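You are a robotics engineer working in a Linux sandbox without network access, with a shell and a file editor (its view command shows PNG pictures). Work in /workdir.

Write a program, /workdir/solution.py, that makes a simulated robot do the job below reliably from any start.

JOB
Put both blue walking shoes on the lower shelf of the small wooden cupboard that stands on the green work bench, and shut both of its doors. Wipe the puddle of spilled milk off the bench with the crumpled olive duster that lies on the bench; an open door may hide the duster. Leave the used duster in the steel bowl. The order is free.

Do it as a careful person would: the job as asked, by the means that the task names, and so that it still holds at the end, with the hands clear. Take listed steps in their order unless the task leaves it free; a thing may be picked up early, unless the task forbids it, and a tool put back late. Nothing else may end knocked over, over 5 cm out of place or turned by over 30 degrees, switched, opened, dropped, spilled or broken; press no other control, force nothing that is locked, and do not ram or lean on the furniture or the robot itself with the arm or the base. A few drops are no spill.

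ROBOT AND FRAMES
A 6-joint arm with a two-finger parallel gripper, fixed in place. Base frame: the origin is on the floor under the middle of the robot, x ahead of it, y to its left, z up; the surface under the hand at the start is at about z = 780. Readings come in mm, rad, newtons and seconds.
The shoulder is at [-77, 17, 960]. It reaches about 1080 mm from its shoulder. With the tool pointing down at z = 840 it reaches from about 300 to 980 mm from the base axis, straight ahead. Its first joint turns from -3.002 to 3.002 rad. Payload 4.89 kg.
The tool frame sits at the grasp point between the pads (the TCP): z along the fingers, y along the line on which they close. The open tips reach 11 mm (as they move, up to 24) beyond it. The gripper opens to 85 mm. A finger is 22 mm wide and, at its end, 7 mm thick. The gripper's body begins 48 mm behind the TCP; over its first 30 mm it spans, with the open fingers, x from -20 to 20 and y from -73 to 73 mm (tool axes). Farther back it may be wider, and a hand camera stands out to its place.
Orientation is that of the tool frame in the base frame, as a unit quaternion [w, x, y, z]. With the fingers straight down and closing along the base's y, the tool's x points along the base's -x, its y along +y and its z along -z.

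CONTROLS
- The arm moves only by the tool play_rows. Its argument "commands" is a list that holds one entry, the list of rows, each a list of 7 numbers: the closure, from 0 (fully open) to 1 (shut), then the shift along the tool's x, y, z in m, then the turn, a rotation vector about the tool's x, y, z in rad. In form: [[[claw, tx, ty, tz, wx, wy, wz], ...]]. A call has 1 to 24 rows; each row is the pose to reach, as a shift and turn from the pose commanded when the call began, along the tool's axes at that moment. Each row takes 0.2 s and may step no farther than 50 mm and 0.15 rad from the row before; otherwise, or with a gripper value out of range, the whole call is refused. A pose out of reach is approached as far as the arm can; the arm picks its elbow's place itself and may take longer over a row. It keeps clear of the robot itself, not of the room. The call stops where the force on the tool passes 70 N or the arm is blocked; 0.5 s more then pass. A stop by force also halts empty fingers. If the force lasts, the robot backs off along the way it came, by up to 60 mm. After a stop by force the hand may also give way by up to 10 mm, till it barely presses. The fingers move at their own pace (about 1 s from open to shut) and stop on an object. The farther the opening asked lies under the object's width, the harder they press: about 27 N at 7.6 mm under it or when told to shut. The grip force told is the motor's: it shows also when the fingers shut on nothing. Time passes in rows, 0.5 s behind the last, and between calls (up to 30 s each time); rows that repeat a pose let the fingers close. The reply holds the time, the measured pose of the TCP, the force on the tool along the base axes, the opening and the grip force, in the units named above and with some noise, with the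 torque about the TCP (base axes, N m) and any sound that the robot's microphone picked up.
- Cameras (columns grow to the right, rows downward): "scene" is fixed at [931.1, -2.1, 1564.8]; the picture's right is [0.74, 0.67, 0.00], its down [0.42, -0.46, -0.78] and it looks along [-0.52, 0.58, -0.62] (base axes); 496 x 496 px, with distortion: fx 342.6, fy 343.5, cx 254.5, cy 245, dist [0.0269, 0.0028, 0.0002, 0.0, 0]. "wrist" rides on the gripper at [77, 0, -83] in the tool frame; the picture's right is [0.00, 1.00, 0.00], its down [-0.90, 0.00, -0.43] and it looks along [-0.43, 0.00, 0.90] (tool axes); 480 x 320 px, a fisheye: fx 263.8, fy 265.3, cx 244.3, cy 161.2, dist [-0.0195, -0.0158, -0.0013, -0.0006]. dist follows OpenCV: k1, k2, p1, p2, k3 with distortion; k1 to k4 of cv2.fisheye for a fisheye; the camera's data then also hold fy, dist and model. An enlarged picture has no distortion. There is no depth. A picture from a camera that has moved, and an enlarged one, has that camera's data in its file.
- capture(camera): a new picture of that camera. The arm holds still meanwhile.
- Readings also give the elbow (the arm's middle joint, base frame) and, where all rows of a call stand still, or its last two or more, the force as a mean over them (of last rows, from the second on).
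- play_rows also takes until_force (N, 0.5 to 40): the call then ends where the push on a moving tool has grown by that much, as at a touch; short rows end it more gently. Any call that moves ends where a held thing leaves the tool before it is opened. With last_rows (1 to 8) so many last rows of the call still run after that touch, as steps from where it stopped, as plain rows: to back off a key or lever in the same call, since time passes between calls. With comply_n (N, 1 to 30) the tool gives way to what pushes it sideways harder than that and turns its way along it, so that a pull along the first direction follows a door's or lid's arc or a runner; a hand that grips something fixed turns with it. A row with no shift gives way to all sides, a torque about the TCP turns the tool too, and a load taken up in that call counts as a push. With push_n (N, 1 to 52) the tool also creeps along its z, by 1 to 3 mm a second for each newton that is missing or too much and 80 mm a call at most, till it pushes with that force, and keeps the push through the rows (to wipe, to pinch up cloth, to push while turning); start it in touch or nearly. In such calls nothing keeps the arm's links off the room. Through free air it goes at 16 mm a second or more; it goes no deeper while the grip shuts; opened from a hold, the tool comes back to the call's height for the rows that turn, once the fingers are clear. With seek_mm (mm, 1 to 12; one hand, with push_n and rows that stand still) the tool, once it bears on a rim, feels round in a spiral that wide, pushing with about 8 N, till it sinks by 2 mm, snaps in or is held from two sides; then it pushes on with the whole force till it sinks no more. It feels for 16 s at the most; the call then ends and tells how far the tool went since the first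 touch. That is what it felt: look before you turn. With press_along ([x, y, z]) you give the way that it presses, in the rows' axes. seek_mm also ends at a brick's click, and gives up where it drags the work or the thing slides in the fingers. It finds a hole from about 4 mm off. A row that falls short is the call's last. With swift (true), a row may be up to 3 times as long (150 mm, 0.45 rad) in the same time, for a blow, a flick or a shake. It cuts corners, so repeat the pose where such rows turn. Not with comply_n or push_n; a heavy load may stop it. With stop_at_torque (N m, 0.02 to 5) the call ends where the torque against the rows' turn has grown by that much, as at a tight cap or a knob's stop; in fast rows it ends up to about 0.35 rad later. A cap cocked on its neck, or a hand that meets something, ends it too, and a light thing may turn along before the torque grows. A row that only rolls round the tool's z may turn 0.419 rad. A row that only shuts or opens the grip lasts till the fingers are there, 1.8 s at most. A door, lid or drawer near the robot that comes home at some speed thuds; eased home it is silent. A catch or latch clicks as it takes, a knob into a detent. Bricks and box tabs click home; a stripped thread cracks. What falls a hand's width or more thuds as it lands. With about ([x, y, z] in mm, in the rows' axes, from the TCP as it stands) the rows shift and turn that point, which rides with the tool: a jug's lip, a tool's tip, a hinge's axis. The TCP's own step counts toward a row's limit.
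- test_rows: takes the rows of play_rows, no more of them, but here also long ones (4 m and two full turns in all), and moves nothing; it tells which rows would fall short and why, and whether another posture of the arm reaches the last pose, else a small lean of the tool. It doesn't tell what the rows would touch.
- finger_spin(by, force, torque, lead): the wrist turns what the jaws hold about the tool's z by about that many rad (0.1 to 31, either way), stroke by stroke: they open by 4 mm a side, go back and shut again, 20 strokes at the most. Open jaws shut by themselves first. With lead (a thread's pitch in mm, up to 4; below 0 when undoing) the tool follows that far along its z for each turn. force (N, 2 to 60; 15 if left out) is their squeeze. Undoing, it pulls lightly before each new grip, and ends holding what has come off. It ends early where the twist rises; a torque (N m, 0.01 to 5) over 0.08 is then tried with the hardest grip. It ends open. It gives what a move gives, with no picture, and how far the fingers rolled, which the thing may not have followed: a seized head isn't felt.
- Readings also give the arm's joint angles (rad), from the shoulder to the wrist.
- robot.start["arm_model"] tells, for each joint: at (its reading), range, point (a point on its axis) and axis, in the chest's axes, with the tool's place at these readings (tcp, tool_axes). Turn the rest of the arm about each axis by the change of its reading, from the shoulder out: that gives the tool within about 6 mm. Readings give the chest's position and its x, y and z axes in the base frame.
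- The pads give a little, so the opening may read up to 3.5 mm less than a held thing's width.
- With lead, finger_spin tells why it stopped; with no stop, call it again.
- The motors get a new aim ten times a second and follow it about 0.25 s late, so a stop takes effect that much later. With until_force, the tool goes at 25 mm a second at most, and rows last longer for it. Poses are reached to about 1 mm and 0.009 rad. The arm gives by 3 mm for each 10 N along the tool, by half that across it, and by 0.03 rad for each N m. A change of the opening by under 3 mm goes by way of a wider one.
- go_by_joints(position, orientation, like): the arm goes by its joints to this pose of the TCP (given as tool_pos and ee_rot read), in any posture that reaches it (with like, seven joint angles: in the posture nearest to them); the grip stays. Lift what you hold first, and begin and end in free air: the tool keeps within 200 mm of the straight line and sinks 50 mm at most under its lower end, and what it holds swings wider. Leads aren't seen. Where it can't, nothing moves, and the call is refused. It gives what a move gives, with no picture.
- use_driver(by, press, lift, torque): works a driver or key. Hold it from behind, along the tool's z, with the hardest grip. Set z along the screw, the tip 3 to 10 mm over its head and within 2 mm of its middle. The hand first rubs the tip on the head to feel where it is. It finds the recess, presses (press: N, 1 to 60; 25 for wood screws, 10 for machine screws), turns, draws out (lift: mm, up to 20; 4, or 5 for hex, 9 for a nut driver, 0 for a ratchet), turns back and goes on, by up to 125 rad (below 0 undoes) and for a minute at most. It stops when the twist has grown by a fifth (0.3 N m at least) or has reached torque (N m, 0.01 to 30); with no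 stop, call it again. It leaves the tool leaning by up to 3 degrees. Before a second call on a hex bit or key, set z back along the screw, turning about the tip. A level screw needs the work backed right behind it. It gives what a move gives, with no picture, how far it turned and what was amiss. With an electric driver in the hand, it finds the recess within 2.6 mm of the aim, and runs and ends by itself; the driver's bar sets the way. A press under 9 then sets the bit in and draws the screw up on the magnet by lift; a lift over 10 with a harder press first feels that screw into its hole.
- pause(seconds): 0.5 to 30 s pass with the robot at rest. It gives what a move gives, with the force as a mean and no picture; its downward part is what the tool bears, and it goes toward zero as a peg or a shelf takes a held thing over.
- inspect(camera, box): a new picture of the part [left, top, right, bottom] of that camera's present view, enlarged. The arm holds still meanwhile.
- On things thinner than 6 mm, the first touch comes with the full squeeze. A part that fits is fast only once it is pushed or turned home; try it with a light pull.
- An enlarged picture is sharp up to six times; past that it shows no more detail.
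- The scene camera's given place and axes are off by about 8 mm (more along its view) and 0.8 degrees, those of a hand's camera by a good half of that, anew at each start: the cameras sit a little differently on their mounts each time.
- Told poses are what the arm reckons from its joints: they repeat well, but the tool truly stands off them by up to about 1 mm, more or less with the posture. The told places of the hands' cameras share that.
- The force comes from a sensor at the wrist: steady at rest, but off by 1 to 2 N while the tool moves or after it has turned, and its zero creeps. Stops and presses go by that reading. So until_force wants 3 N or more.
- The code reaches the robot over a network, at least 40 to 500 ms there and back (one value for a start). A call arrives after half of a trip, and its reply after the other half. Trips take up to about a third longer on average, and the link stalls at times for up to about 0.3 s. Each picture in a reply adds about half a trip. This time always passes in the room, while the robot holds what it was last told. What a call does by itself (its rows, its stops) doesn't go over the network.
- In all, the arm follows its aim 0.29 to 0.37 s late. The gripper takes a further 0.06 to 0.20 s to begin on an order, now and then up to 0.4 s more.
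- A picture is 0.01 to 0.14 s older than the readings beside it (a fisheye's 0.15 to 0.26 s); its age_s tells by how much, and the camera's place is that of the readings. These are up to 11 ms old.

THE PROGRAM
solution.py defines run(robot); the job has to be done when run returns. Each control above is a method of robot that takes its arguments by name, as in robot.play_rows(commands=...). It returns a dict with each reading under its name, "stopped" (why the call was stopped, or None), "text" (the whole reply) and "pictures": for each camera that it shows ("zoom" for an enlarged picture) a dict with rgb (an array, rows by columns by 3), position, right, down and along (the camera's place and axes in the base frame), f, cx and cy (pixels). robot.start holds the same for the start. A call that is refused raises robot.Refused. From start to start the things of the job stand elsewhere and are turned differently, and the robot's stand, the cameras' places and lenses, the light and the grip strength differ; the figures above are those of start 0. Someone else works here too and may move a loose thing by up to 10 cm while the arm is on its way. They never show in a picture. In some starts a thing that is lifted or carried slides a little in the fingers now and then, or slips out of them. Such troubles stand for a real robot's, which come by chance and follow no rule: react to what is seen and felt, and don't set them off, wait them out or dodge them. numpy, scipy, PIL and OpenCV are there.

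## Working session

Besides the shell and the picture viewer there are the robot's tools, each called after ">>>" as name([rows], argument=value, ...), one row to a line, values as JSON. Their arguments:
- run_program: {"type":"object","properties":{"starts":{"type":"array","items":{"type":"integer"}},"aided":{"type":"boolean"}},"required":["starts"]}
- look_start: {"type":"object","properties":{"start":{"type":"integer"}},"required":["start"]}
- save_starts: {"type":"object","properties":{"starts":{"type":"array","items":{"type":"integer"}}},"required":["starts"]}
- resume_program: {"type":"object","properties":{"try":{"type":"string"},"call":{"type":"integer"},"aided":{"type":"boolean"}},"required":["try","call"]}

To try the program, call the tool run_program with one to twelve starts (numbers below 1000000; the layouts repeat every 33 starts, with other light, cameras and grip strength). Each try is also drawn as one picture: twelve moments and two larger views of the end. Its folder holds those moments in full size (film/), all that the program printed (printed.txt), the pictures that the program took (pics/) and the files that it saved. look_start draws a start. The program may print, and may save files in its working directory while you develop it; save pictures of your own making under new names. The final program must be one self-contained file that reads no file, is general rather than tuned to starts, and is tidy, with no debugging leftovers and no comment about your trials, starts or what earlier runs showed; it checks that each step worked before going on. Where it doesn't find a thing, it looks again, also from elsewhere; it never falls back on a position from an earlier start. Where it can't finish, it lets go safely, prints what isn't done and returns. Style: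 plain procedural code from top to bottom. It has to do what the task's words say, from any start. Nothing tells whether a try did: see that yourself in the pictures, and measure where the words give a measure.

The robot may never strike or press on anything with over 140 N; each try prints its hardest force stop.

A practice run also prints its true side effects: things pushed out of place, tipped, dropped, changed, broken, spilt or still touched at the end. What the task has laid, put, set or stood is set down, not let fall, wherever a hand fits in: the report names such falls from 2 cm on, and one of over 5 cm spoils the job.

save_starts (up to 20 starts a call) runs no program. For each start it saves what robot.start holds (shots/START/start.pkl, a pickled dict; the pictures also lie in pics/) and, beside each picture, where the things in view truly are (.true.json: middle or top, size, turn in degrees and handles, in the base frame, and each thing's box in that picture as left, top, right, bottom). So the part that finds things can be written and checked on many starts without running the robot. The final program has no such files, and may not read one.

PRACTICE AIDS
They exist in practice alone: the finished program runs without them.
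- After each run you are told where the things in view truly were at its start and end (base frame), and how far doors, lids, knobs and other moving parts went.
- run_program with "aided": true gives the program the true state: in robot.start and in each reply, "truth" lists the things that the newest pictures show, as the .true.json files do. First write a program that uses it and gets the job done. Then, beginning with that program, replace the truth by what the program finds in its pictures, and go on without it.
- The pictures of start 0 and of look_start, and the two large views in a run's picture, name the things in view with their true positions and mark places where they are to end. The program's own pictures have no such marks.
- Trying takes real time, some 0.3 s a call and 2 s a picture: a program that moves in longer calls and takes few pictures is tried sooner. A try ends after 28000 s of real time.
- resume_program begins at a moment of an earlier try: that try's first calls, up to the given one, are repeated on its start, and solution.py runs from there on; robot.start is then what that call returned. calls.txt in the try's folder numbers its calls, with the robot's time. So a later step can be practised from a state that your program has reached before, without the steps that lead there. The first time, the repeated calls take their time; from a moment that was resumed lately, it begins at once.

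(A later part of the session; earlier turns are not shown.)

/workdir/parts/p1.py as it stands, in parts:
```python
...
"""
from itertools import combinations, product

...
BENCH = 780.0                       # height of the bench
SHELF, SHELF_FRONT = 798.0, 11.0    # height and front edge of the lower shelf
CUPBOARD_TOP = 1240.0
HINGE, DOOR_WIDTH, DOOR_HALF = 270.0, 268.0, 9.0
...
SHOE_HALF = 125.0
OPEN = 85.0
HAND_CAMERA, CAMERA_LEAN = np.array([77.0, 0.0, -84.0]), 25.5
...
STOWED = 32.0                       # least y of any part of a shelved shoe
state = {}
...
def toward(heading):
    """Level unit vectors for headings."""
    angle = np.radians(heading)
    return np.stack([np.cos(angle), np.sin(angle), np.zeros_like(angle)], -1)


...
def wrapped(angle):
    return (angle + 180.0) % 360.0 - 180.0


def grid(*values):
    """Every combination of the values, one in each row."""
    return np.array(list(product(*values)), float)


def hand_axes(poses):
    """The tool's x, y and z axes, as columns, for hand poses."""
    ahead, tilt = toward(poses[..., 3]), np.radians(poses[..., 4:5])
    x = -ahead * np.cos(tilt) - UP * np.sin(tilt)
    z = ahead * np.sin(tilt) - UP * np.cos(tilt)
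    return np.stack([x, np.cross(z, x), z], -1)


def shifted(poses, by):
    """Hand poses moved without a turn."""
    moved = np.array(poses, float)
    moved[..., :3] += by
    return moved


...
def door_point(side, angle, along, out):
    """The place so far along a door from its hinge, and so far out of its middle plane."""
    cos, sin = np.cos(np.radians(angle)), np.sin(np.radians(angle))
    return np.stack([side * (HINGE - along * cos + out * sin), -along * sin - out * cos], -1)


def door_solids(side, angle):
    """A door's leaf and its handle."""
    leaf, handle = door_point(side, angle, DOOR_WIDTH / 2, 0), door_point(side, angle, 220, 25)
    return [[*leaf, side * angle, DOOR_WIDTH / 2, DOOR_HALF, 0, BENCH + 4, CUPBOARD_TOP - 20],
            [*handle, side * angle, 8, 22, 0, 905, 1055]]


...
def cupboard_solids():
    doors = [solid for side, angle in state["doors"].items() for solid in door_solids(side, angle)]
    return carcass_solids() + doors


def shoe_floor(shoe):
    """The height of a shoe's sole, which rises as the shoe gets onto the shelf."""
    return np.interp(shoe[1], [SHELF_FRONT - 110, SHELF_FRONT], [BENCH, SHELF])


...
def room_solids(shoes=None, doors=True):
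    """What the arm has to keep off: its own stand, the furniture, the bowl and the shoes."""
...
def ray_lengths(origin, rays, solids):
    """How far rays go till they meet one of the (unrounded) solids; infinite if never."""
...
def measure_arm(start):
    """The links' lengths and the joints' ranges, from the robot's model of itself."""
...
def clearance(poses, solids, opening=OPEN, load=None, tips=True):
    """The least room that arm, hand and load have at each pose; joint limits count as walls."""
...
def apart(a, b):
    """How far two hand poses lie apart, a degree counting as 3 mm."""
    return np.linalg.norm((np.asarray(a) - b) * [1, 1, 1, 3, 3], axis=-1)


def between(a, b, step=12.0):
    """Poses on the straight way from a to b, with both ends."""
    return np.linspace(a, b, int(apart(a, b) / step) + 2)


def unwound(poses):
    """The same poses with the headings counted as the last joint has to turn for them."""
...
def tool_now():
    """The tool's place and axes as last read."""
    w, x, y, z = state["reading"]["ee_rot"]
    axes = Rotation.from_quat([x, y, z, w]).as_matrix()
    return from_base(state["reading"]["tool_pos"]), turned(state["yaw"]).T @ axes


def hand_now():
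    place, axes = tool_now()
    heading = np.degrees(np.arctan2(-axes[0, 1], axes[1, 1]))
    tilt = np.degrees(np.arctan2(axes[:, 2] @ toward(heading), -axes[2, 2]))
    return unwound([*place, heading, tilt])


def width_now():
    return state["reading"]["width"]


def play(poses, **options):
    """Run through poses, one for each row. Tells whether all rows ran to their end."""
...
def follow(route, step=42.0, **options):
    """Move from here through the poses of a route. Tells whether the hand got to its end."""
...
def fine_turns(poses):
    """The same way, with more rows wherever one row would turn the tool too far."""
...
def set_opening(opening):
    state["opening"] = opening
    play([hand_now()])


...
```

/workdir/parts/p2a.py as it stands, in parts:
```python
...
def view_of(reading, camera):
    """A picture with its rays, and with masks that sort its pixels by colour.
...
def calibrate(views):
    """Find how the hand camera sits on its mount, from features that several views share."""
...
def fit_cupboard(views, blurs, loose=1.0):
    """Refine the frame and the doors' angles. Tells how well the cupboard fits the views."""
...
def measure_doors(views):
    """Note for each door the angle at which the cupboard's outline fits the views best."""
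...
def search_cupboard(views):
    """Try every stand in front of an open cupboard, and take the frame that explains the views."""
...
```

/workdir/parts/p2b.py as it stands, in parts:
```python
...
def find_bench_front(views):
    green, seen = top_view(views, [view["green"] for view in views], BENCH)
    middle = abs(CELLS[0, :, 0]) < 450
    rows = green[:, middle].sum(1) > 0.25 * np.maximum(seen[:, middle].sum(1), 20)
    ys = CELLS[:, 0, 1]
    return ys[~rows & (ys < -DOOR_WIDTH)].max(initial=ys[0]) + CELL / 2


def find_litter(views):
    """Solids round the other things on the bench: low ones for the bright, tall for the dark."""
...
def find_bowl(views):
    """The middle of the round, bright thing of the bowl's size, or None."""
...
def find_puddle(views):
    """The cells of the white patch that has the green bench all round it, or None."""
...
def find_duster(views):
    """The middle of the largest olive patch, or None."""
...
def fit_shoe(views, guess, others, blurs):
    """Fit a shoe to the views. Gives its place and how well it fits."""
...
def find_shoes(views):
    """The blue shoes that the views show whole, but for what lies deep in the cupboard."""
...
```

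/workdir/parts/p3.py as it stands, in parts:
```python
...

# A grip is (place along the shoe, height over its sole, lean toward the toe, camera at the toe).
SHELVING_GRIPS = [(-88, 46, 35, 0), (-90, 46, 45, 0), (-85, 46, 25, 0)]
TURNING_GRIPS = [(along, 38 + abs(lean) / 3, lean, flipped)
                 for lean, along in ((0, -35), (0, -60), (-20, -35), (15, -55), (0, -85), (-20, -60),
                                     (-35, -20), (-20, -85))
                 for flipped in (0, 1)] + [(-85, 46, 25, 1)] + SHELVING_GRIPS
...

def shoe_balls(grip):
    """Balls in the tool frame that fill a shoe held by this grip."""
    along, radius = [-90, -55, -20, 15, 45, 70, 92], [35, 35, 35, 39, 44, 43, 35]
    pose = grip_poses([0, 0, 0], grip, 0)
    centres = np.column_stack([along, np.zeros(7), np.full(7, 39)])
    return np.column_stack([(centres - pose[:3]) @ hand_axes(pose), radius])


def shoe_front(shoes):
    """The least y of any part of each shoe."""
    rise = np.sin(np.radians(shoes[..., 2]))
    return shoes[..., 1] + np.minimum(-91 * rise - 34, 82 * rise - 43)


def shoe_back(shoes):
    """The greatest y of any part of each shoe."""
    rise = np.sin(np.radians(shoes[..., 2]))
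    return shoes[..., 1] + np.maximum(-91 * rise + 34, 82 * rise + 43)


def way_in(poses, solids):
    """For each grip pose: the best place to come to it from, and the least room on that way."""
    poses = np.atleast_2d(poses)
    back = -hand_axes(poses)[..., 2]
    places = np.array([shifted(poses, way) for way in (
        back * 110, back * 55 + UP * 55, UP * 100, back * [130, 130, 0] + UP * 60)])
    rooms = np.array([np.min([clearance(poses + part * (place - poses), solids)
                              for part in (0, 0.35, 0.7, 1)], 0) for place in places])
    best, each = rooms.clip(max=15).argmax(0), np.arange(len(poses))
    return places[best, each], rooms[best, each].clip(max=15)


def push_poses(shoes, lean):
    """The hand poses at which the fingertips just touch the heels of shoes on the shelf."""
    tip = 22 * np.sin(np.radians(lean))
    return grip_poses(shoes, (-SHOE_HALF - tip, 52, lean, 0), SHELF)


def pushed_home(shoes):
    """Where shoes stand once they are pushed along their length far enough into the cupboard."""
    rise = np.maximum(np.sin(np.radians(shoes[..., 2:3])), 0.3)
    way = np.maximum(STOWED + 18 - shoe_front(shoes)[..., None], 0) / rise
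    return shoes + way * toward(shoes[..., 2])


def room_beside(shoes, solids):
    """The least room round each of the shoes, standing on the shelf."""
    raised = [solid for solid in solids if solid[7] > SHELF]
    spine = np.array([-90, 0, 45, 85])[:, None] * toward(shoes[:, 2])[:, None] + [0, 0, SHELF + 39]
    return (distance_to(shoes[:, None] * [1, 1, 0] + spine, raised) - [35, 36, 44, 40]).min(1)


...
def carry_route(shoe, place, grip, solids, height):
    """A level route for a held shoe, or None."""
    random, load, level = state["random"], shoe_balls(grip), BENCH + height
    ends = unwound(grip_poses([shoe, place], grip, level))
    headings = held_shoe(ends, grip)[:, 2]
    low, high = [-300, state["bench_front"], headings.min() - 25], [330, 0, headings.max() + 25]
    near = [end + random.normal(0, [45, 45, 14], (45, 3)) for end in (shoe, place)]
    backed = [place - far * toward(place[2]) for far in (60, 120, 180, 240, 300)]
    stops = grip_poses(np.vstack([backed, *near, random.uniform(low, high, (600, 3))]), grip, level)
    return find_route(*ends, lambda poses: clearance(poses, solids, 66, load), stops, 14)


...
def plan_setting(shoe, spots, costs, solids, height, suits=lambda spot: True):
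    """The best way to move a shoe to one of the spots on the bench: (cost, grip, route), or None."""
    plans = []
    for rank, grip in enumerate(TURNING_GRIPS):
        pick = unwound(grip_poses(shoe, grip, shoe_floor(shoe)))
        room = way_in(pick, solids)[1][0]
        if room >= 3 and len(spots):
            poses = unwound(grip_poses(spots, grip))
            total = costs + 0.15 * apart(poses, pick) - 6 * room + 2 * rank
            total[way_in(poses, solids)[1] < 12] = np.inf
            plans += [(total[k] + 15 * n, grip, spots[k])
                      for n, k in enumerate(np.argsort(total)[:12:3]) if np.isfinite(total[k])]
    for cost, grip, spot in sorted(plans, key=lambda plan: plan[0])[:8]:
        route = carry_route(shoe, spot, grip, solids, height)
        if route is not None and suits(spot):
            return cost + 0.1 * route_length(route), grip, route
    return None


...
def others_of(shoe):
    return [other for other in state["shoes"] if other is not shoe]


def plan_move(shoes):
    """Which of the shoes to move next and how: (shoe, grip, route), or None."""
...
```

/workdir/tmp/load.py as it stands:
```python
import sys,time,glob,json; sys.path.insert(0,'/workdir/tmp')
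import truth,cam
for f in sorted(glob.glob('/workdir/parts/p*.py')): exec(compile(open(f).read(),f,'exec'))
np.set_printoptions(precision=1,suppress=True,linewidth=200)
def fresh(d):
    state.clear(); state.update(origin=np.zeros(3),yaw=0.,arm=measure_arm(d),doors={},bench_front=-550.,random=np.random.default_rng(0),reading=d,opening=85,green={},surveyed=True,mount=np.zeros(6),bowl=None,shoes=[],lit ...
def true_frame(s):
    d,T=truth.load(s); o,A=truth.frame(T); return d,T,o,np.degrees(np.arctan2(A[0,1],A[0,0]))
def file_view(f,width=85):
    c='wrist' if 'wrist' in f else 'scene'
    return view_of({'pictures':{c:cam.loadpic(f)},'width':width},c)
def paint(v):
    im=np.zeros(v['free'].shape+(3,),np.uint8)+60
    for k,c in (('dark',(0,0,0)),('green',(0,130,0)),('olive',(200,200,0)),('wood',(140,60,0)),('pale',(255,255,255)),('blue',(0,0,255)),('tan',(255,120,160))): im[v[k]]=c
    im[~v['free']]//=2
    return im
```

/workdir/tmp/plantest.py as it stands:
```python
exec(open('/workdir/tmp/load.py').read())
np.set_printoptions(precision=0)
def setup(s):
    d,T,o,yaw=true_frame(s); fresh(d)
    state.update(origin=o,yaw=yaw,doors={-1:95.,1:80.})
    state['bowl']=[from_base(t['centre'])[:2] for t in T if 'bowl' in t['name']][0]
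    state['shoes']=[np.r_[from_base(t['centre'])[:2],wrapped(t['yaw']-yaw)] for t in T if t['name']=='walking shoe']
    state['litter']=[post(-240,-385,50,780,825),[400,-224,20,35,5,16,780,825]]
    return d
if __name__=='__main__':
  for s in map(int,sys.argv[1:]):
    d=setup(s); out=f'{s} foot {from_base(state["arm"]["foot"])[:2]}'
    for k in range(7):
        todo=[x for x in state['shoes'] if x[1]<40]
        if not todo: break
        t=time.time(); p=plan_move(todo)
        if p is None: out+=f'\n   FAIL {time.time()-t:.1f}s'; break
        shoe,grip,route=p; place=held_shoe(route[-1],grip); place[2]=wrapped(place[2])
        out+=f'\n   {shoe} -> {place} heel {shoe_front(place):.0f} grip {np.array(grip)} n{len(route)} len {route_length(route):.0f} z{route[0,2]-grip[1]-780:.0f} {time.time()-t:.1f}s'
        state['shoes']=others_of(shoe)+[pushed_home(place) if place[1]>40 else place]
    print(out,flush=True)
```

```bash
cd /workdir && python3 - <<'E'
s=open('parts/p3.py').read()
a=s.index('# A grip is'); b=s.index('def shoe_balls')
s=s[:a]+'''# A grip: its place along the shoe, to its left and over its sole, the fingers' lean toward the
# toe, whether the camera is on the toe's side, and the opening that the hand comes with.
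Grip = namedtuple("Grip", "along aside height lean flipped opening")
SHELVING_GRIPS = [Grip(along, 0, 46, lean, 0, OPEN) for along, lean in ((-88, 35), (-90, 45), (-85, 25))]
BODY_GRIPS = [Grip(along, 0, 38 + abs(lean) / 3, lean, flipped, OPEN)
              for along, lean in ((-35, 0), (-60, 0), (-35, -20), (-55, 15), (-85, 0), (-60, -20))
              for flipped in (0, 1)]
WALL_GRIPS = [Grip(-52, aside, 58, lean, flipped, 30.0)
              for lean in (0, -15, 15) for aside in (-26, 26) for flipped in (0, 1)]
PUSHING, PUSH_LEANS = 30.0, (45, 58, 33)      # the opening and the leans for pushing a heel


def grip_offset(heading, grip):
    return (grip.along * toward(heading) + grip.aside * toward(heading + 90))[..., :2]


def grip_poses(shoes, grip, floor=BENCH):
    """The hand poses that hold shoes by a grip, their soles at the height of the floor."""
    shoes = np.asarray(shoes, float)
    poses = np.zeros(shoes.shape[:-1] + (5,))
    poses[..., :2] = shoes[..., :2] + grip_offset(shoes[..., 2], grip)
    poses[..., 2:] = [floor + grip.height, 180 * grip.flipped, -grip.lean if grip.flipped else grip.lean]
    poses[..., 3] += shoes[..., 2]
    return poses


def held_shoe(poses, grip):
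    """Where the shoe is that a hand holds by this grip."""
    heading = poses[..., 3] - 180 * grip.flipped
    return np.concatenate([poses[..., :2] - grip_offset(heading, grip), heading[..., None]], -1)


'''+s[b:]
s=s.replace('def way_in(poses, solids):','def way_in(poses, solids, opening=OPEN):')
s=s.replace('clearance(poses + part * (place - poses), solids)','clearance(poses + part * (place - poses), solids, opening)')
s=s.replace('grip_poses(shoes, (-SHOE_HALF - tip, 52, lean, 0), SHELF)','grip_poses(shoes, Grip(-SHOE_HALF - tip, 0, 52, lean, 0, PUSHING), SHELF)')
s=s.replace('clearance(poses, solids, 66, load)','clearance(poses, solids, grip.opening - 19, load)')
s=s.replace('''    for rank, grip in enumerate(TURNING_GRIPS):
        pick = unwound(grip_poses(shoe, grip, shoe_floor(shoe)))
        room = way_in(pick, solids)[1][0]
        if room >= 3 and len(spots):
            poses = unwound(grip_poses(spots, grip))
            total = costs + 0.15 * apart(poses, pick) - 6 * room + 2 * rank
            total[way_in(poses, solids)[1] < 12] = np.inf
''','''    for rank, grip in enumerate(BODY_GRIPS + SHELVING_GRIPS + WALL_GRIPS):
        pick = unwound(grip_poses(shoe, grip, shoe_floor(shoe)))
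        room = way_in(pick, solids, grip.opening)[1][0]
        if room >= 3 and len(spots):
            poses = unwound(grip_poses(spots, grip))
            total = costs + 0.15 * apart(poses, pick) - 6 * room + 3 * rank
            total[way_in(poses, solids, grip.opening)[1] < 12] = np.inf
''')
open('parts/p3.py','w').write(s)
s=open('parts/p1.py').read()
s=s.replace("from itertools import","from collections import namedtuple\nfrom itertools import")
open('parts/p1.py','w').write(s)
s=open('tmp/plantest.py').read()
s=s.replace("grip[1]","grip.height")
open('tmp/plantest.py','w').write(s)
E
cat > parts/p4.py <<'E'


# ---------------------------------------------------------------- looking

BENCH_PLACES = [(0, -300), (-380, -330), (300, -330), (-620, -280), (-150, -480), (150, -130)]


def snap():
    """A picture from the hand camera, once the arm has come to rest."""
    keep(state["robot"].pause(seconds=0.5))
    return view_of(keep(state["robot"].capture(camera="wrist")), "wrist")


def look_at(points, distance, heading=None, lowest=BENCH + 150, load=None):
    """Take a picture from where the hand camera has a clear sight of the points.

    With a load in the fingers, the camera looks past it on one side."""
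    points = np.atleast_2d(points)
    ways = grid(np.arange(0, 360, 15), (-25, -10, 0, 10, 25, 40, 55),
                distance * np.array([0.8, 1, 1.25]), (0,) if load is None else (-0.6, 0.6))
    poses = np.column_stack([np.zeros((len(ways), 3)), ways[:, :2]])
    sight = hand_axes(poses + [0, 0, 0, 0, 10])[..., 2] + ways[:, 3:] * toward(ways[:, 0] + 90)
    cameras = points.mean(0) - ways[:, 2:3] * sight / np.linalg.norm(sight, axis=1, keepdims=True)
    poses[:, :3] = cameras - hand_axes(poses) @ HAND_CAMERA
    hidden = ray_lengths(cameras[:, None], points - cameras[:, None], cupboard_solids()) < 1
    cost = (0.25 * apart(unwound(poses), hand_now()) + 5 * abs(ways[:, 1] + 10)
            + abs(ways[:, 2] - distance) + 3000 * hidden.mean(1))
    if heading is not None:
        cost += 3 * abs(wrapped(ways[:, 0] - heading))
    usable = (clearance(poses, room_solids(), width_now(), load) > 25) & (poses[:, 2] >= lowest)
    for pose in poses[usable][np.argsort(cost[usable])[:4]]:
        if travel(pose, load):
            break
    return snap()


def find_cupboard(start):
    """Find the cupboard roughly, with the hand raised over it. Tells whether it is found."""
    views = [view_of(start, camera) for camera in ("scene", "wrist")]
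    raised = hand_now()
    raised[2] = CUPBOARD_TOP + 90
    follow(raised)
    for turn in (0, 90, -90, 180):
        if search_cupboard(views) > 0.75:
            return True
        state.update(origin=np.zeros(3), yaw=0.0)
        follow(raised + [0, 0, 0, turn, 15])
        views.append(snap())
    return search_cupboard(views) > 0.65


def survey(start):
    """Measure the hand camera's mount, the cupboard and the bench. Tells whether that worked."""
    views = [view_of(start, "wrist")]
    sights = [(0, -60, 90), (-330, -300, 150), (-20, -380, 90), (250, -300, 30),
              (-200, -100, 120), (200, -100, 60)]
    for count, (x, y, heading) in enumerate(sights, 1):
        views.append(look_at([x, y, BENCH], 650, heading, CUPBOARD_TOP + 60))
        if count >= 4:
            calibrate(views)
            fit_cupboard(views, (0.04, 0.015))
            state["surveyed"] = fit_cupboard(views, (0.008, 0.003)) > 0.8
        if state["surveyed"]:
            state["bench_front"] = find_bench_front(views)
            state["shoes"] = find_shoes(views)
            state["bowl"] = find_bowl(views)
            state["litter"] = find_litter(views)
            state["likely"] = {find_bowl: state["bowl"], find_duster: find_duster(views),
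                               find_puddle: find_puddle(views)}
            return True
    return False


def locate(finder, load=None):
    """Look for a thing where it was last seen, then all over the bench. Gives what the finder gives."""
    def look(place):
        middle = np.reshape(place, (-1, 2)).mean(0)
        found = finder([look_at([*middle, BENCH + 20], 430, lowest=BENCH + 230, load=load)])
        close = found is not None and np.linalg.norm(np.reshape(found, (-1, 2)).mean(0) - middle) < 50
        return found, close

    for place in [state["likely"][finder], *BENCH_PLACES]:
        found, close = look(place) if place is not None else (None, False)
        if found is not None and not close:
            found = look(found)[0]
        if found is not None:
            state["likely"][finder] = found
            return found
    return None


# ---------------------------------------------------------------- the shoes

def locate_shoes():
    """Look where each shoe was last seen, then everywhere. Tells whether both are found."""
    def points_of(shoe):
        spine = [[*shoe[:2], shoe_floor(shoe) + 60] + along * toward(shoe[2]) for along in (-125, 0, 125)]
        return np.minimum(spine, [np.inf, 180, np.inf])

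    def is_new(shoe):
        return all(np.linalg.norm((shoe - other)[:2]) > 50 for other in found)

    found = []
    shelf = [np.array([x, 150, 90]) for x in (-120, 120)]
    bench = [np.array([x, y, 90]) for x, y in BENCH_PLACES]
    for place in sorted(state["shoes"], key=lambda shoe: -shoe[1]) + bench[:3] + shelf + bench[3:]:
        if len(found) < 2 and is_new(place):
            found += filter(is_new, find_shoes([look_at(points_of(place), 500)]))
    state["shoes"] = found[:2]
    return len(found) >= 2


def draw_back(solids, opening):
    """Open the fingers, and take them off the shoe between them."""
    set_opening(opening)
    follow(way_in(hand_now(), solids, opening)[0], 25)


def take_shoe(shoe, grip):
    """Grip a shoe, unless it has been moved. Tells whether the fingers hold it."""
    others = others_of(shoe)
    solids, pose = room_solids(others), grip_poses(shoe, grip, shoe_floor(shoe))
    before = way_in(pose, solids, grip.opening)[0][0]
    if not travel(before):
        return False
    seen, fit = fit_shoe([snap()], shoe, others, (0.03, 0.012, 0.005))
    note("hover", shoe, seen, fit)
    if fit < 0.75 or np.linalg.norm((seen - shoe) * [1, 1, 2]) > 25:
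        return False
    aim = grip_poses(seen, grip, shoe_floor(seen))
    set_opening(grip.opening)
    if follow(before + aim - pose) and follow(aim, 10, until_force=7):
        note("at grip", seen, *fit_shoe([snap()], seen, others, (0.05, 0.02, 0.01)))
        set_opening(0)
        if grip.opening - 32 < width_now() < grip.opening - 8 and width_now() > 1.5:
            return True
    draw_back(solids, grip.opening)
    return False


def carry_shoe(shoe, grip, route):
    """Carry the held shoe along the route, and set it down where the hand gets to."""
    held, lifted = width_now(), hand_now()
    lifted[2] = route[0, 2]
    going = follow(lifted, 15)
    for pose in route[1:]:
        at_shelf = shoe_back(held_shoe(pose, grip)) > SHELF_FRONT - 30
        going = going and width_now() > held - 12 and \
            follow(pose, 24, **({"until_force": 8} if at_shelf else {}))
    pose = hand_now()
    place = held_shoe(pose, grip)
    note("carried", going, place, width_now())
    if width_now() > 1.5:
        pose[2] = shoe_floor(place) + grip.height - 14
        follow(pose, 3.5, until_force=4)
    draw_back(room_solids(others_of(shoe)), grip.opening)
    state["shoes"] = others_of(shoe) + [place]


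def push_shoe(shoe):
    """Push a shoe that stands on the shelf in by its heel. Tells whether there is room for that."""
    solids, home = room_solids(others_of(shoe)), pushed_home(shoe)
    if shoe[1] < SHELF_FRONT + 25 or abs(wrapped(shoe[2] - 90)) > 40 or room_beside(home[None], solids) < -5:
        return False
    stages = np.array([shoe - 35 * toward(shoe[2]), shoe, home])
    ways = [push_poses(stages, lean) for lean in PUSH_LEANS]
    rooms = [min(clearance(way, solids, PUSHING).min(), 15) for way in ways]
    before, _, end = ways[np.argmax(rooms)]
    if max(rooms) < 3:
        return False
    set_opening(PUSHING)
    if travel(before):
        follow(end, 10, until_force=10)
        follow(before)
        state["shoes"] = others_of(shoe) + [home]
    set_opening(OPEN)
    return True


def shelve_shoes():
    """Look, make one move, and look again, till both shoes are seen to stand well inside."""
    for _ in range(16):
        if not locate_shoes():
            return False
        note("shoes", *state["shoes"])
        left = [shoe for shoe in state["shoes"] if shoe_front(shoe) < STOWED]
        if not left:
            return True
        if not any(push_shoe(shoe) for shoe in left):
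            move = plan_move(left)
            note("move", move)
            if move is None:
                return False
            if take_shoe(*move[:2]):
                carry_shoe(*move)
            set_opening(OPEN)
    return False


# ---------------------------------------------------------------- the doors

def door_poses(side, angles, ways, out=5.0, along=0.0):
    """Hand poses with the shut fingertips just off a door's outer face, near its free edge.

    A way is (heading at the open door, heading at the shut one, tilt, height, radius)."""
    first, last, tilt, height, radius = ways.T
    share = np.clip(angles / max(state["doors"][side], 1), 0, 1)
    tips = door_point(side, angles, radius + along, DOOR_HALF + out)
    poses = np.column_stack(np.broadcast_arrays(*tips.T, height, last + share * (first - last), tilt))
    return shifted(poses, -22 * hand_axes(poses)[..., 2])


def shut_door(side):
    """Push a door round with the fingertips, and ease it into its catch."""
    angle = state["doors"][side]
    ways = grid(np.arange(40, 141, 10), np.arange(50, 131, 10), (55, 40, 68), (1100, 1160), (248, 235))
    rest = room_solids(doors=False) + door_solids(-side, state["doors"][-side])
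    room = np.min([clearance(door_poses(side, angle, ways, 35, along), room_solids(), 0)
                   for along in (0, 70)], 0)
    for part in np.linspace(angle, 0, 8):
        poses = door_poses(side, part, ways)
        room = np.min([room, clearance(poses, rest, 0),
                       clearance(poses, door_solids(side, part), 0, tips=False) + 8], 0)
    cost = abs(ways - [90, 90, 55, 1100, 248]) @ [0.3, 0.3, 0.5, 0.1, 0.5] - 5 * np.minimum(room, 16)
    way = ways[[cost.argmin()]]
    note("door", side, angle, way, room[cost.argmin()])
    if room[cost.argmin()] < 3 or not travel(door_poses(side, angle, way, 35, 70)[0]):
        return
    follow(door_poses(side, angle, way, 35))
    swing = door_poses(side, np.linspace(angle, -4, int(angle / 2) + 4), way)
    play(fine_turns([*between(hand_now(), swing[0], 10)[1:], *swing[1:]]), until_force=10)
    note("tip", tool_now()[0] + 22 * tool_now()[1][:, 2])
    follow(shifted(hand_now(), -70 * tool_now()[1][:, 2]))


def shut_doors():
    """Shut each door that is seen to stand open. Tells whether both are seen shut."""
    set_opening(0)
    for _ in range(5):
        measure_doors([look_at([[x, -60, BENCH] for x in (-200, 0, 200)] + [[0, -260, BENCH]], 600, 90)])
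        note("doors", state["doors"])
        open_doors = [side for side, angle in state["doors"].items() if angle > 3]
        if not open_doors:
            return True
        shut_door(open_doors[0])
    return False
E
cat > parts/p9.py <<'E'


# ---------------------------------------------------------------- the job

def run(robot):
    start = robot.start
    state.update(robot=robot, reading=start, opening=OPEN, arm=measure_arm(start), mount=np.zeros(6),
                 origin=np.zeros(3), yaw=0.0, surveyed=False, doors={}, bench_front=-500.0, bowl=None,
                 shoes=[], litter=[], green={}, random=np.random.default_rng(0))
    if not (find_cupboard(start) and survey(start)):
        print("Not done: the cupboard isn't found.")
        return
    note("survey", state["origin"], state["yaw"], state["doors"], state["mount"][:3], np.degrees(state["mount"][3:]), state["bench_front"], state["shoes"], state["bowl"], state["likely"][find_duster], len(state["litter"]))
    print("shoes", shelve_shoes())
    print("doors", shut_doors())
E
cat > tmp/debug.py <<'E'


# DEBUG
import time as _time
np.set_printoptions(precision=1, suppress=True, linewidth=220)
_t0 = _time.time()
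def note(*a):
    print("[%.0f|%.0f]" % (state["reading"]["time_s"], _time.time() - _t0), *[round(float(x), 2) if isinstance(x, (float, np.floating)) else x for x in a], flush=True)
def keep(reading):
    state["reading"] = reading
    if reading["stopped"] or reading.get("heard"):
        note("   !", hand_now(), "w", reading["width"], reading["contact_force"], (reading["stopped"] or "")[:130], reading.get("heard") or "")
    return reading
_travel = travel
def travel(goal, load=None):
    ok = _travel(goal, load)
    if not ok: note("   travel failed", goal, hand_now())
    return ok
E
cat > tmp/build.sh <<'E'
#!/bin/bash
# build.sh [extra files]: debug build
cd /workdir; cat parts/p*.py tmp/debug.py "$@" > solution.py; python3 -c "import ast;ast.parse(open('solution.py').read())" && wc -l solution.py
E
chmod +x tmp/build.sh; tmp/build.sh; python3 tmp/plantest.py 10 27
```

```text
1291 solution.py
10 foot [ -37. -882.]
   [ -89. -185.  -96.] -> [-100. -160.  150.] heel -240 grip [-35.   0.  38.   0.   1.  85.] n2 len 343 z40 4.1s
   [-100. -160.  150.] -> [-85. 185.  90.] heel 60 grip [-90.   0.  46.  45.   0.  85.] n2 len 355 z40 1.2s
   [ 178. -276.  -83.] -> [  60. -160.   30.] heel -240 grip [-52. -26.  58.   0.   0.  30.] n3 len 440 z40 2.2s
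   [  60. -160.   30.] -> [ 50. 184.  83.] heel 60 grip [-90.   0.  46.  45.   0.  85.] n2 len 344 z40 0.6s
27 foot [-138. -781.]
   [ -73. -120. -109.] -> [-100. -160.  150.] heel -240 grip [-35.   0.  38.   0.   1.  85.] n2 len 317 z40 24.4s
   [-100. -160.  150.] -> [-130.  185.   90.] heel 60 grip [-90.   0.  46.  45.   0.  85.] n2 len 366 z40 1.6s
   [ 223. -434.  117.] -> [  5. 185.  90.] heel 60 grip [-90.   0.  46.  45.   0.  85.] n3 len 674 z40 0.8s
```

>>> run_program(starts=[3])

```text
start 3: the program crashed; ended at 8 s after 4 calls; force stops 0; side effects: none; picture: runs/009_start3/film.png
truly, at the start (base frame, mm): walking shoe middle [585.0, -29.0, 819.0], turned -22.0 degrees; small cupboard lower shelf top [1125.0, -80.0, 798.0], turned -90.0 degrees; walking shoe middle [537.0, -319.0, 819.0], turned -22.0 degrees; left small cupboard door middle [794.0, 202.0, 1002.0], turned to 95.0 degrees (shut 0.0, open 112.0); right small cupboard door middle [795.0, -327.0, 1002.0], turned to 80.0 degrees (shut 0.0, open 112.0); olive duster middle [756.0, 334.0, 793.0], its own corners [[818.0, 396.0, 781.0], [699.0, 375.0, 782.0], [699.0, 305.0, 782.0], [820.0, 299.0, 782.0]], 36% lying open; steel water bowl middle [453.0, 424.0, 813.0], turned -79.0 degrees
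truly, at the end (base frame, mm): walking shoe middle [585.0, -29.0, 819.0], turned -22.0 degrees; small cupboard lower shelf top [1125.0, -80.0, 798.0], turned -90.0 degrees; walking shoe middle [537.0, -319.0, 819.0], turned -22.0 degrees; left small cupboard door middle [794.0, 202.0, 1002.0], turned to 95.0 degrees (shut 0.0, open 112.0); right small cupboard door middle [795.0, -327.0, 1002.0], turned to 80.0 degrees (shut 0.0, open 112.0); olive duster middle [756.0, 334.0, 793.0], its own corners [[818.0, 396.0, 781.0], [699.0, 375.0, 782.0], [699.0, 305.0, 782.0], [820.0, 299.0, 782.0]], 36% lying open; steel water bowl middle [453.0, 424.0, 813.0], turned -79.0 degrees; yellow buffing cloth middle [1122.0, -141.0, 1245.0], its own corners [[1022.0, -37.0, 1241.0], [1020.0, -257.0, 1242.0], [1243.0, -235.0, 1241.0], [1217.0, -18.0, 1241.0]], 83% lying open
truly, parts that move: left small cupboard door turns from 0 (shut) to 112 (open) degrees: 95 at the start, 95 to 95 on the way, 95 at the end; right small cupboard door turns from 0 (shut) to 112 (open) degrees: 80 at the start, 80 to 80 on the way, 80 at the end
Traceback (most recent call last):
  File "solution.py", line 1268, in run
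    if not (find_cupboard(start) and survey(start)):
                                     ~~~~~~^^^^^^^
  File "solution.py", line 1070, in survey
    views.append(look_at([x, y, BENCH], 650, heading, CUPBOARD_TOP + 60))
                 ~~~~~~~^^^^^^^^^^^^^^^^^^^^^^^^^^^^^^^^^^^^^^^^^^^^^^^^
  File "solution.py", line 1046, in look_at
    return snap()
  File "solution.py", line 1023, in snap
    return view_of(keep(state["robot"].capture(camera="wrist")), "wrist")
  File "solution.py", line 458, in view_of
    gap = 0.85 * reading["width"] - 10 if reading["width"] > 60 else 0
                                          ~~~~~~~^^^^^^^^^
KeyError: 'width'
```

```bash
cd /workdir && sed -i 's/gap = 0.85 \* reading\["width"\] - 10 if reading\["width"\] > 60 else 0/gap = 0.85 * width_now() - 10 if width_now() > 60 else 0/' parts/p2a.py && sed -i 's/return view_of(keep(state\["robot"\].capture(camera="wrist")), "wrist")/return view_of(state["robot"].capture(camera="wrist"), "wrist")/' parts/p4.py && tmp/build.sh && wc -l parts/*
```

```text
1291 solution.py
  423 parts/p1.py
  209 parts/p2a.py
  171 parts/p2b.py
  209 parts/p3.py
  246 parts/p4.py
   15 parts/p9.py
 1273 total
```

>>> run_program(starts=[3])

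```text
start 3: the program ran to its end; ended at 699 s after 292 calls; force stops 0; side effects: none; picture: runs/010_start3/film.png
truly, at the start (base frame, mm): walking shoe middle [585.0, -29.0, 819.0], turned -22.0 degrees; small cupboard lower shelf top [1125.0, -80.0, 798.0], turned -90.0 degrees; walking shoe middle [537.0, -319.0, 819.0], turned -22.0 degrees; left small cupboard door middle [794.0, 202.0, 1002.0], turned to 95.0 degrees (shut 0.0, open 112.0); right small cupboard door middle [795.0, -327.0, 1002.0], turned to 80.0 degrees (shut 0.0, open 112.0); olive duster middle [756.0, 334.0, 793.0], its own corners [[818.0, 396.0, 781.0], [699.0, 375.0, 782.0], [699.0, 305.0, 782.0], [820.0, 299.0, 782.0]], 36% lying open; steel water bowl middle [453.0, 424.0, 813.0], turned -79.0 degrees
truly, at the end (base frame, mm): left small cupboard door middle [924.0, 59.0, 1002.0], turned to -0.0 degrees (shut 0.0, open 112.0); right small cupboard door middle [924.0, -219.0, 1002.0], turned to -0.0 degrees (shut 0.0, open 112.0); olive duster middle [756.0, 334.0, 793.0], its own corners [[818.0, 396.0, 781.0], [699.0, 375.0, 782.0], [699.0, 305.0, 782.0], [820.0, 299.0, 782.0]], 36% lying open; steel water bowl middle [453.0, 424.0, 813.0], turned -79.0 degrees; yellow buffing cloth middle [1122.0, -141.0, 1245.0], its own corners [[1022.0, -37.0, 1241.0], [1020.0, -257.0, 1242.0], [1243.0, -235.0, 1241.0], [1217.0, -18.0, 1241.0]], 83% lying open
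truly, parts that move: left small cupboard door turns from 0 (shut) to 112 (open) degrees: 95 at the start, -0 to 95 on the way, -0 at the end; right small cupboard door turns from 0 (shut) to 112 (open) degrees: 80 at the start, -0 to 80 on the way, -0 at the end; middle bench drawer slides from 0 (shut) to 330 (open) mm: 0 at the start, 0 to 0 on the way, 0 at the end; right bench drawer slides from 0 (shut) to 330 (open) mm: 0 at the start, 0 to 0 on the way, 0 at the end
d; the commanded pose now lies on the row's line, as far alo 
[527|391] shoes [-100.3  182.7   92.9] [  56.6 -119.6   85.2]
[527|391] move (array([  56.6, -119.6,   85.2]), Grip(along=-90, aside=0, height=46, lean=45, flipped=0, opening=85.0), array([[  49.1, -209.3,  866. ,   85.2,   45. ],
       [  20. ,   95. ,  866. ,   90. ,   45. ]]))
[537|398] hover [  56.6 -119.6   85.2] [  58.5 -109.8   86.4] 0.93
[548|406] at grip [  58.5 -109.8   86.4] [  63.5 -110.2   82. ] 0.84
[555|411]    ! [  50.9 -189.8  866.2   86.2   45. ] w 62.0 [-3.0, -0.2, 0.3] stopped in row 1: the force on the tool changed by as much as was asked; the commanded pose now lies on the row's line, as far alo 
[555|411] carried False [  56.8 -100.    86.2] 62.0
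[557|412]    ! [  51.2 -191.1  860.5   86.4   44.6] w 62.0 [-3.0, -0.2, -1.4] stopped in row 4: the force on the tool changed by as much as was asked; the commanded pose now lies on the row's line, as far alo 
[575|425] shoes [-101.   183.2   92.8] [  54.8 -118.9   85.9]
[575|426] move (array([  54.8, -118.9,   85.9]), Grip(along=-90, aside=0, height=46, lean=45, flipped=0, opening=85.0), array([[  48.3, -208.7,  866. ,   85.9,   45. ],
       [  20. ,   95. ,  866. ,   90. ,   45. ]]))
[585|433] hover [  54.8 -118.9   85.9] [  56.6 -108.5   86.8] 0.94
[596|440] at grip [  56.6 -108.5   86.8] [  64.6 -110.9   80.8] 0.85
[614|454] carried True [ 20.5 185.1  89.8] 62.0
[617|457]    ! [ 20.1  94.6 844.7  90.1  45.6] w 62.0 [-0.3, -0.3, 1.2] stopped in row 9: the force on the tool changed by as much as was asked; the commanded pose now lies on the row's line, as far alo 
[626|464] shoes [-97.8 183.2  90.8] [ 19.9 172.1  90.7]
shoes True
[632|470] doors {-1: np.float64(95.0), 1: np.float64(80.0)}
[632|470] door -1 95.0 [[  40.   90.   55. 1100.  248.]] 15.94
[661|492]    ! [ -22.2  -33.9 1112.1   89.8   54.6] w 0.0 [-1.2, 0.3, 0.8] stopped in row 4: the force on the tool changed by as much as was asked; the commanded pose now lies on the row's line, as far alo click
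[661|492] tip [ -22.1  -15.9 1099.4]
[667|498] doors {-1: np.float64(0.0), 1: np.float64(81.0)}
[667|498] door 1 81.0 [[ 120.   90.   55. 1100.  248.]] 15.86
[691|516]    ! [  22.1  -33.7 1113.8   89.8   54.8] w 0.0 [-1.2, 0.2, -0.1] stopped in row 21: the force on the tool changed by as much as was asked; the commanded pose now lies on the row's line, as far al click
[691|516] tip [  22.1  -15.7 1101.1]
[698|525] doors {-1: np.float64(0.0), 1: np.float64(0.0)}
doors True
```

```bash
cd /workdir; cat $(ls -d runs/* | tail -1)/printed.txt
```

```text
[26|26] survey [922.9 -79.3   0. ] -89.95 {-1: np.float64(95.11247454655935), 1: np.float64(80.72417343877395)} [ 2.   1.7 -5. ] [-0.1  0.5 -0.9] -550.0 [array([ 240.5, -387.5,   68.3]), array([ -49.9, -339.5,   66.8])] [-502.5 -467.5] [-412.9 -164. ] 11
[40|36] shoes [ -50.9 -342.    66.7] [ 239.9 -388.7   69.5]
[40|38] move (array([ -50.9, -342. ,   66.7]), Grip(along=-90, aside=0, height=46, lean=45, flipped=0, opening=85.0), array([[ -86.5, -424.7,  866. ,   66.7,   45. ],
       [-100. ,   95. ,  866. ,   90. ,   45. ]]))
[48|44] hover [ -50.9 -342.    66.7] [ -47.4 -335.3   66.5] 0.93
[56|49]    ! [ -85.7 -426.2  846.1   66.3   45. ] w 85.2 [0.4, -0.5, -0.1] stopped in row 10: the force on the tool changed by as much as was asked; the commanded pose now lies on the row's line, as far al 
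[66|59] shoes [ 241.2 -388.    68.2] [  -4.9 -371.5   61.3]
[66|61] move (array([  -4.9, -371.5,   61.3]), Grip(along=-90, aside=0, height=46, lean=45, flipped=0, opening=85.0), array([[ -48.1, -450.5,  866. ,   61.3,   45. ],
       [-100. ,   95. ,  866. ,   90. ,   45. ]]))
[74|68] hover [  -4.9 -371.5   61.3] [  -4.5 -368.2   61.4] 0.93
[85|75] at grip [  -4.5 -368.2   61.4] [ -18.2 -354.7   73.1] 0.87
[113|97] carried True [-98.5 184.4  89.8] 61.6
[116|100]    ! [-99.   95.5 844.2  89.8  45.5] w 61.6 [-0.3, -0.4, 0.0] stopped in row 9: the force on the tool changed by as much as was asked; the commanded pose now lies on the row's line, as far alo 
[132|113] shoes [-98.7 182.6  91.2] [ 239.9 -386.7   68.9]
[132|114] move (array([ 239.9, -386.7,   68.9]), Grip(along=-90, aside=0, height=46, lean=45, flipped=0, opening=85.0), array([[ 207.5, -470.7,  866. ,   68.9,   45. ],
       [ 207.7, -483.1,  866. ,   63.7,   45. ],
       [ 173.5, -500.8,  866. ,   77.8,   45. ],
       [  79.8, -446.7,  866. ,   68.7,   45. ],
       [  20. ,   95. ,  866. ,   90. ,   45. ]]))
[140|119] hover [ 239.9 -386.7   68.9] [ 241.8 -382.3   69.5] 0.92
[150|126] at grip [ 241.8 -382.3   69.5] [ 209.9 -368.4   92.2] 0.87
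[173|145]    ! [  53.6 -189.5  863.2   78.6   44.5] w 62.0 [-2.4, -0.3, -0.3] stopped in row 12: the force on the tool changed by as much as was asked; the commanded pose now lies on the row's line, as far al 
[173|145] carried False [  71.4 -101.3   78.6] 62.0
[175|147]    ! [  53.  -190.   859.4   78.3   44.3] w 62.0 [-2.3, 0.5, -1.4] stopped in row 4: the force on the tool changed by as much as was asked; the commanded pose now lies on the row's line, as far alo 
[193|160] shoes [-101.1  183.4   93.3] [  66.9 -117.3   78.6]
[193|161] move (array([  66.9, -117.3,   78.6]), Grip(along=-90, aside=0, height=46, lean=45, flipped=0, opening=85.0), array([[  49.1, -205.5,  866. ,   78.6,   45. ],
       [  20. ,   95. ,  866. ,   90. ,   45. ]]))
[204|168] hover [  66.9 -117.3   78.6] [  69.7 -108.3   79.6] 0.92
[215|176] at grip [  69.7 -108.3   79.6] [  74.9 -109.5   75.4] 0.85
[222|181]    ! [  52.9 -187.4  865.7   79.8   45.2] w 62.0 [-1.0, -0.5, -1.2] stopped in row 1: the force on the tool changed by as much as was asked; the commanded pose now lies on the row's line, as far alo 
[222|181] carried False [ 68.9 -98.9  79.8] 62.0
[223|182]    ! [  52.7 -188.6  861.1   79.8   44.9] w 62.0 [-2.8, 0.2, -1.3] stopped in row 4: the force on the tool changed by as much as was asked; the commanded pose now lies on the row's line, as far alo 
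[241|196] shoes [-99.6 182.5  92.3] [  64.4 -118.    79.6]
[241|196] move (array([  64.4, -118. ,   79.6]), Grip(along=-90, aside=0, height=46, lean=45, flipped=0, opening=85.0), array([[  48.1, -206.6,  866. ,   79.6,   45. ],
       [  20. ,   95. ,  866. ,   90. ,   45. ]]))
[252|203] hover [  64.4 -118.    79.6] [  67.6 -108.    80.8] 0.93
[262|209] at grip [  67.6 -108.    80.8] [  65.  -106.8   81.2] 0.85
[269|214]    ! [  52.5 -187.4  866.    80.6   45.1] w 62.0 [-1.5, 0.5, -1.0] stopped in row 1: the force on the tool changed by as much as was asked; the commanded pose now lies on the row's line, as far alo 
[269|214] carried False [ 67.2 -98.6  80.6] 62.0
[271|216]    ! [  52.3 -188.2  862.5   81.    45.1] w 62.0 [-2.2, -0.1, -1.5] stopped in row 3: the force on the tool changed by as much as was asked; the commanded pose now lies on the row's line, as far alo 
[289|228] shoes [-100.3  182.9   93.1] [  63.2 -117.9   80.4]
[289|228] move (array([  63.2, -117.9,   80.4]), Grip(along=-90, aside=0, height=46, lean=45, flipped=0, opening=85.0), array([[  48.2, -206.7,  866. ,   80.4,   45. ],
       [  20. ,   95. ,  866. ,   90. ,   45. ]]))
[299|235] hover [  63.2 -117.9   80.4] [  66.1 -107.9   81.6] 0.94
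[310|242] at grip [  66.1 -107.9   81.6] [  68.9 -109.2   78.7] 0.85
[317|246]    ! [  51.8 -187.6  865.1   81.6   45.1] w 62.0 [-1.3, -0.1, -1.2] stopped in row 1: the force on the tool changed by as much as was asked; the commanded pose now lies on the row's line, as far alo 
[317|246] carried False [ 65.  -98.6  81.6] 62.0
[318|247]    ! [  51.9 -188.5  861.6   81.6   45.2] w 62.0 [-0.9, 0.3, -1.5] stopped in row 4: the force on the tool changed by as much as was asked; the commanded pose now lies on the row's line, as far alo 
[336|259] shoes [-100.4  183.4   92.8] [  60.9 -118.6   81.5]
[336|259] move (array([  60.9, -118.6,   81.5]), Grip(along=-90, aside=0, height=46, lean=45, flipped=0, opening=85.0), array([[  47.6, -207.7,  866. ,   81.5,   45. ],
       [  20. ,   95. ,  866. ,   90. ,   45. ]]))
[347|265] hover [  60.9 -118.6   81.5] [  64.4 -108.5   82.7] 0.92
[358|272] at grip [  64.4 -108.5   82.7] [  71.2 -110.3   77.2] 0.85
[365|276]    ! [  51.8 -188.3  865.6   82.9   45.3] w 62.0 [-2.1, -0.2, -0.3] stopped in row 1: the force on the tool changed by as much as was asked; the commanded pose now lies on the row's line, as far alo 
[365|276] carried False [ 63.  -99.   82.9] 62.0
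[367|278]    ! [  51.8 -189.8  859.2   82.9   44.9] w 62.0 [-2.4, -0.2, -0.8] stopped in row 5: the force on the tool changed by as much as was asked; the commanded pose now lies on the row's line, as far alo 
[384|290] shoes [-100.   183.3   92.7] [  59.2 -117.7   83. ]
[384|290] move (array([  59.2, -117.7,   83. ]), Grip(along=-90, aside=0, height=46, lean=45, flipped=0, opening=85.0), array([[  48.2, -207.1,  866. ,   83. ,   45. ],
       [  20. ,   95. ,  866. ,   90. ,   45. ]]))
[394|297] hover [  59.2 -117.7   83. ] [  62.  -107.9   84.2] 0.93
[405|304] at grip [  62.  -107.9   84.2] [  57.3 -108.1   85.5] 0.85
[412|309]    ! [  52.1 -188.2  865.9   84.6   45.7] w 62.4 [-2.5, 0.0, -0.2] stopped in row 1: the force on the tool changed by as much as was asked; the commanded pose now lies on the row's line, as far alo 
[412|309] carried False [ 60.5 -98.6  84.6] 62.4
[414|310]    ! [  51.6 -189.2  859.9   84.4   45.1] w 62.0 [-2.4, 0.0, -1.5] stopped in row 4: the force on the tool changed by as much as was asked; the commanded pose now lies on the row's line, as far alo 
[432|324] shoes [-101.8  183.2   93.9] [  58.4 -119.4   84.1]
[432|325] move (array([  58.4, -119.4,   84.1]), Grip(along=-90, aside=0, height=46, lean=45, flipped=0, opening=85.0), array([[  49.1, -208.9,  866. ,   84.1,   45. ],
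       [  20. ,   95. ,  866. ,   90. ,   45. ]]))
[442|332] hover [  58.4 -119.4   84.1] [  61.4 -109.1   84.7] 0.93
[453|339] at grip [  61.4 -109.1   84.7] [  69.3 -110.4   78.7] 0.85
[460|344]    ! [  52.6 -188.6  865.6   85.    45.5] w 62.0 [-2.0, -0.2, -0.5] stopped in row 1: the force on the tool changed by as much as was asked; the commanded pose now lies on the row's line, as far alo 
[460|344] carried False [ 60.5 -99.   85. ] 62.0
[461|345]    ! [  52.4 -190.2  860.    84.8   45.2] w 61.6 [-1.5, -0.8, -1.9] stopped in row 4: the force on the tool changed by as much as was asked; the commanded pose now lies on the row's line, as far alo 
[479|357] shoes [-99.7 183.1  92.7] [  57.3 -118.7   84.9]
[479|358] move (array([  57.3, -118.7,   84.9]), Grip(along=-90, aside=0, height=46, lean=45, flipped=0, opening=85.0), array([[  49.2, -208.3,  866. ,   84.9,   45. ],
       [  20. ,   95. ,  866. ,   90. ,   45. ]]))
[489|364] hover [  57.3 -118.7   84.9] [  59.6 -108.2   85.8] 0.94
[500|371] at grip [  59.6 -108.2   85.8] [  56.9 -108.9   86.1] 0.85
[507|376]    ! [  51.4 -188.9  865.4   85.8   44.8] w 62.0 [-1.7, -0.2, -0.8] stopped in row 1: the force on the tool changed by as much as was asked; the commanded pose now lies on the row's line, as far alo 
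[507|376] carried False [ 58.  -99.2  85.8] 62.0
[509|377]    ! [  51.4 -189.9  861.    85.7   44.9] w 62.0 [-1.7, 0.0, -0.6] stopped in row 4: the force on the tool changed by as much as was asked; the commanded pose now lies on the row's line, as far alo 
[527|391] shoes [-100.3  182.7   92.9] [  56.6 -119.6   85.2]
[527|391] move (array([  56.6, -119.6,   85.2]), Grip(along=-90, aside=0, height=46, lean=45, flipped=0, opening=85.0), array([[  49.1, -209.3,  866. ,   85.2,   45. ],
       [  20. ,   95. ,  866. ,   90. ,   45. ]]))
[537|398] hover [  56.6 -119.6   85.2] [  58.5 -109.8   86.4] 0.93
[548|406] at grip [  58.5 -109.8   86.4] [  63.5 -110.2   82. ] 0.84
[555|411]    ! [  50.9 -189.8  866.2   86.2   45. ] w 62.0 [-3.0, -0.2, 0.3] stopped in row 1: the force on the tool changed by as much as was asked; the commanded pose now lies on the row's line, as far alo 
[555|411] carried False [  56.8 -100.    86.2] 62.0
[557|412]    ! [  51.2 -191.1  860.5   86.4   44.6] w 62.0 [-3.0, -0.2, -1.4] stopped in row 4: the force on the tool changed by as much as was asked; the commanded pose now lies on the row's line, as far alo 
[575|425] shoes [-101.   183.2   92.8] [  54.8 -118.9   85.9]
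[575|426] move (array([  54.8, -118.9,   85.9]), Grip(along=-90, aside=0, height=46, lean=45, flipped=0, opening=85.0), array([[  48.3, -208.7,  866. ,   85.9,   45. ],
       [  20. ,   95. ,  866. ,   90. ,   45. ]]))
[585|433] hover [  54.8 -118.9   85.9] [  56.6 -108.5   86.8] 0.94
[596|440] at grip [  56.6 -108.5   86.8] [  64.6 -110.9   80.8] 0.85
[614|454] carried True [ 20.5 185.1  89.8] 62.0
[617|457]    ! [ 20.1  94.6 844.7  90.1  45.6] w 62.0 [-0.3, -0.3, 1.2] stopped in row 9: the force on the tool changed by as much as was asked; the commanded pose now lies on the row's line, as far alo 
[626|464] shoes [-97.8 183.2  90.8] [ 19.9 172.1  90.7]
shoes True
[632|470] doors {-1: np.float64(95.0), 1: np.float64(80.0)}
[632|470] door -1 95.0 [[  40.   90.   55. 1100.  248.]] 15.94
[661|492]    ! [ -22.2  -33.9 1112.1   89.8   54.6] w 0.0 [-1.2, 0.3, 0.8] stopped in row 4: the force on the tool changed by as much as was asked; the commanded pose now lies on the row's line, as far alo click
[661|492] tip [ -22.1  -15.9 1099.4]
[667|498] doors {-1: np.float64(0.0), 1: np.float64(81.0)}
[667|498] door 1 81.0 [[ 120.   90.   55. 1100.  248.]] 15.86
[691|516]    ! [  22.1  -33.7 1113.8   89.8   54.8] w 0.0 [-1.2, 0.2, -0.1] stopped in row 21: the force on the tool changed by as much as was asked; the commanded pose now lies on the row's line, as far al click
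[691|516] tip [  22.1  -15.7 1101.1]
[698|525] doors {-1: np.float64(0.0), 1: np.float64(0.0)}
doors True
```

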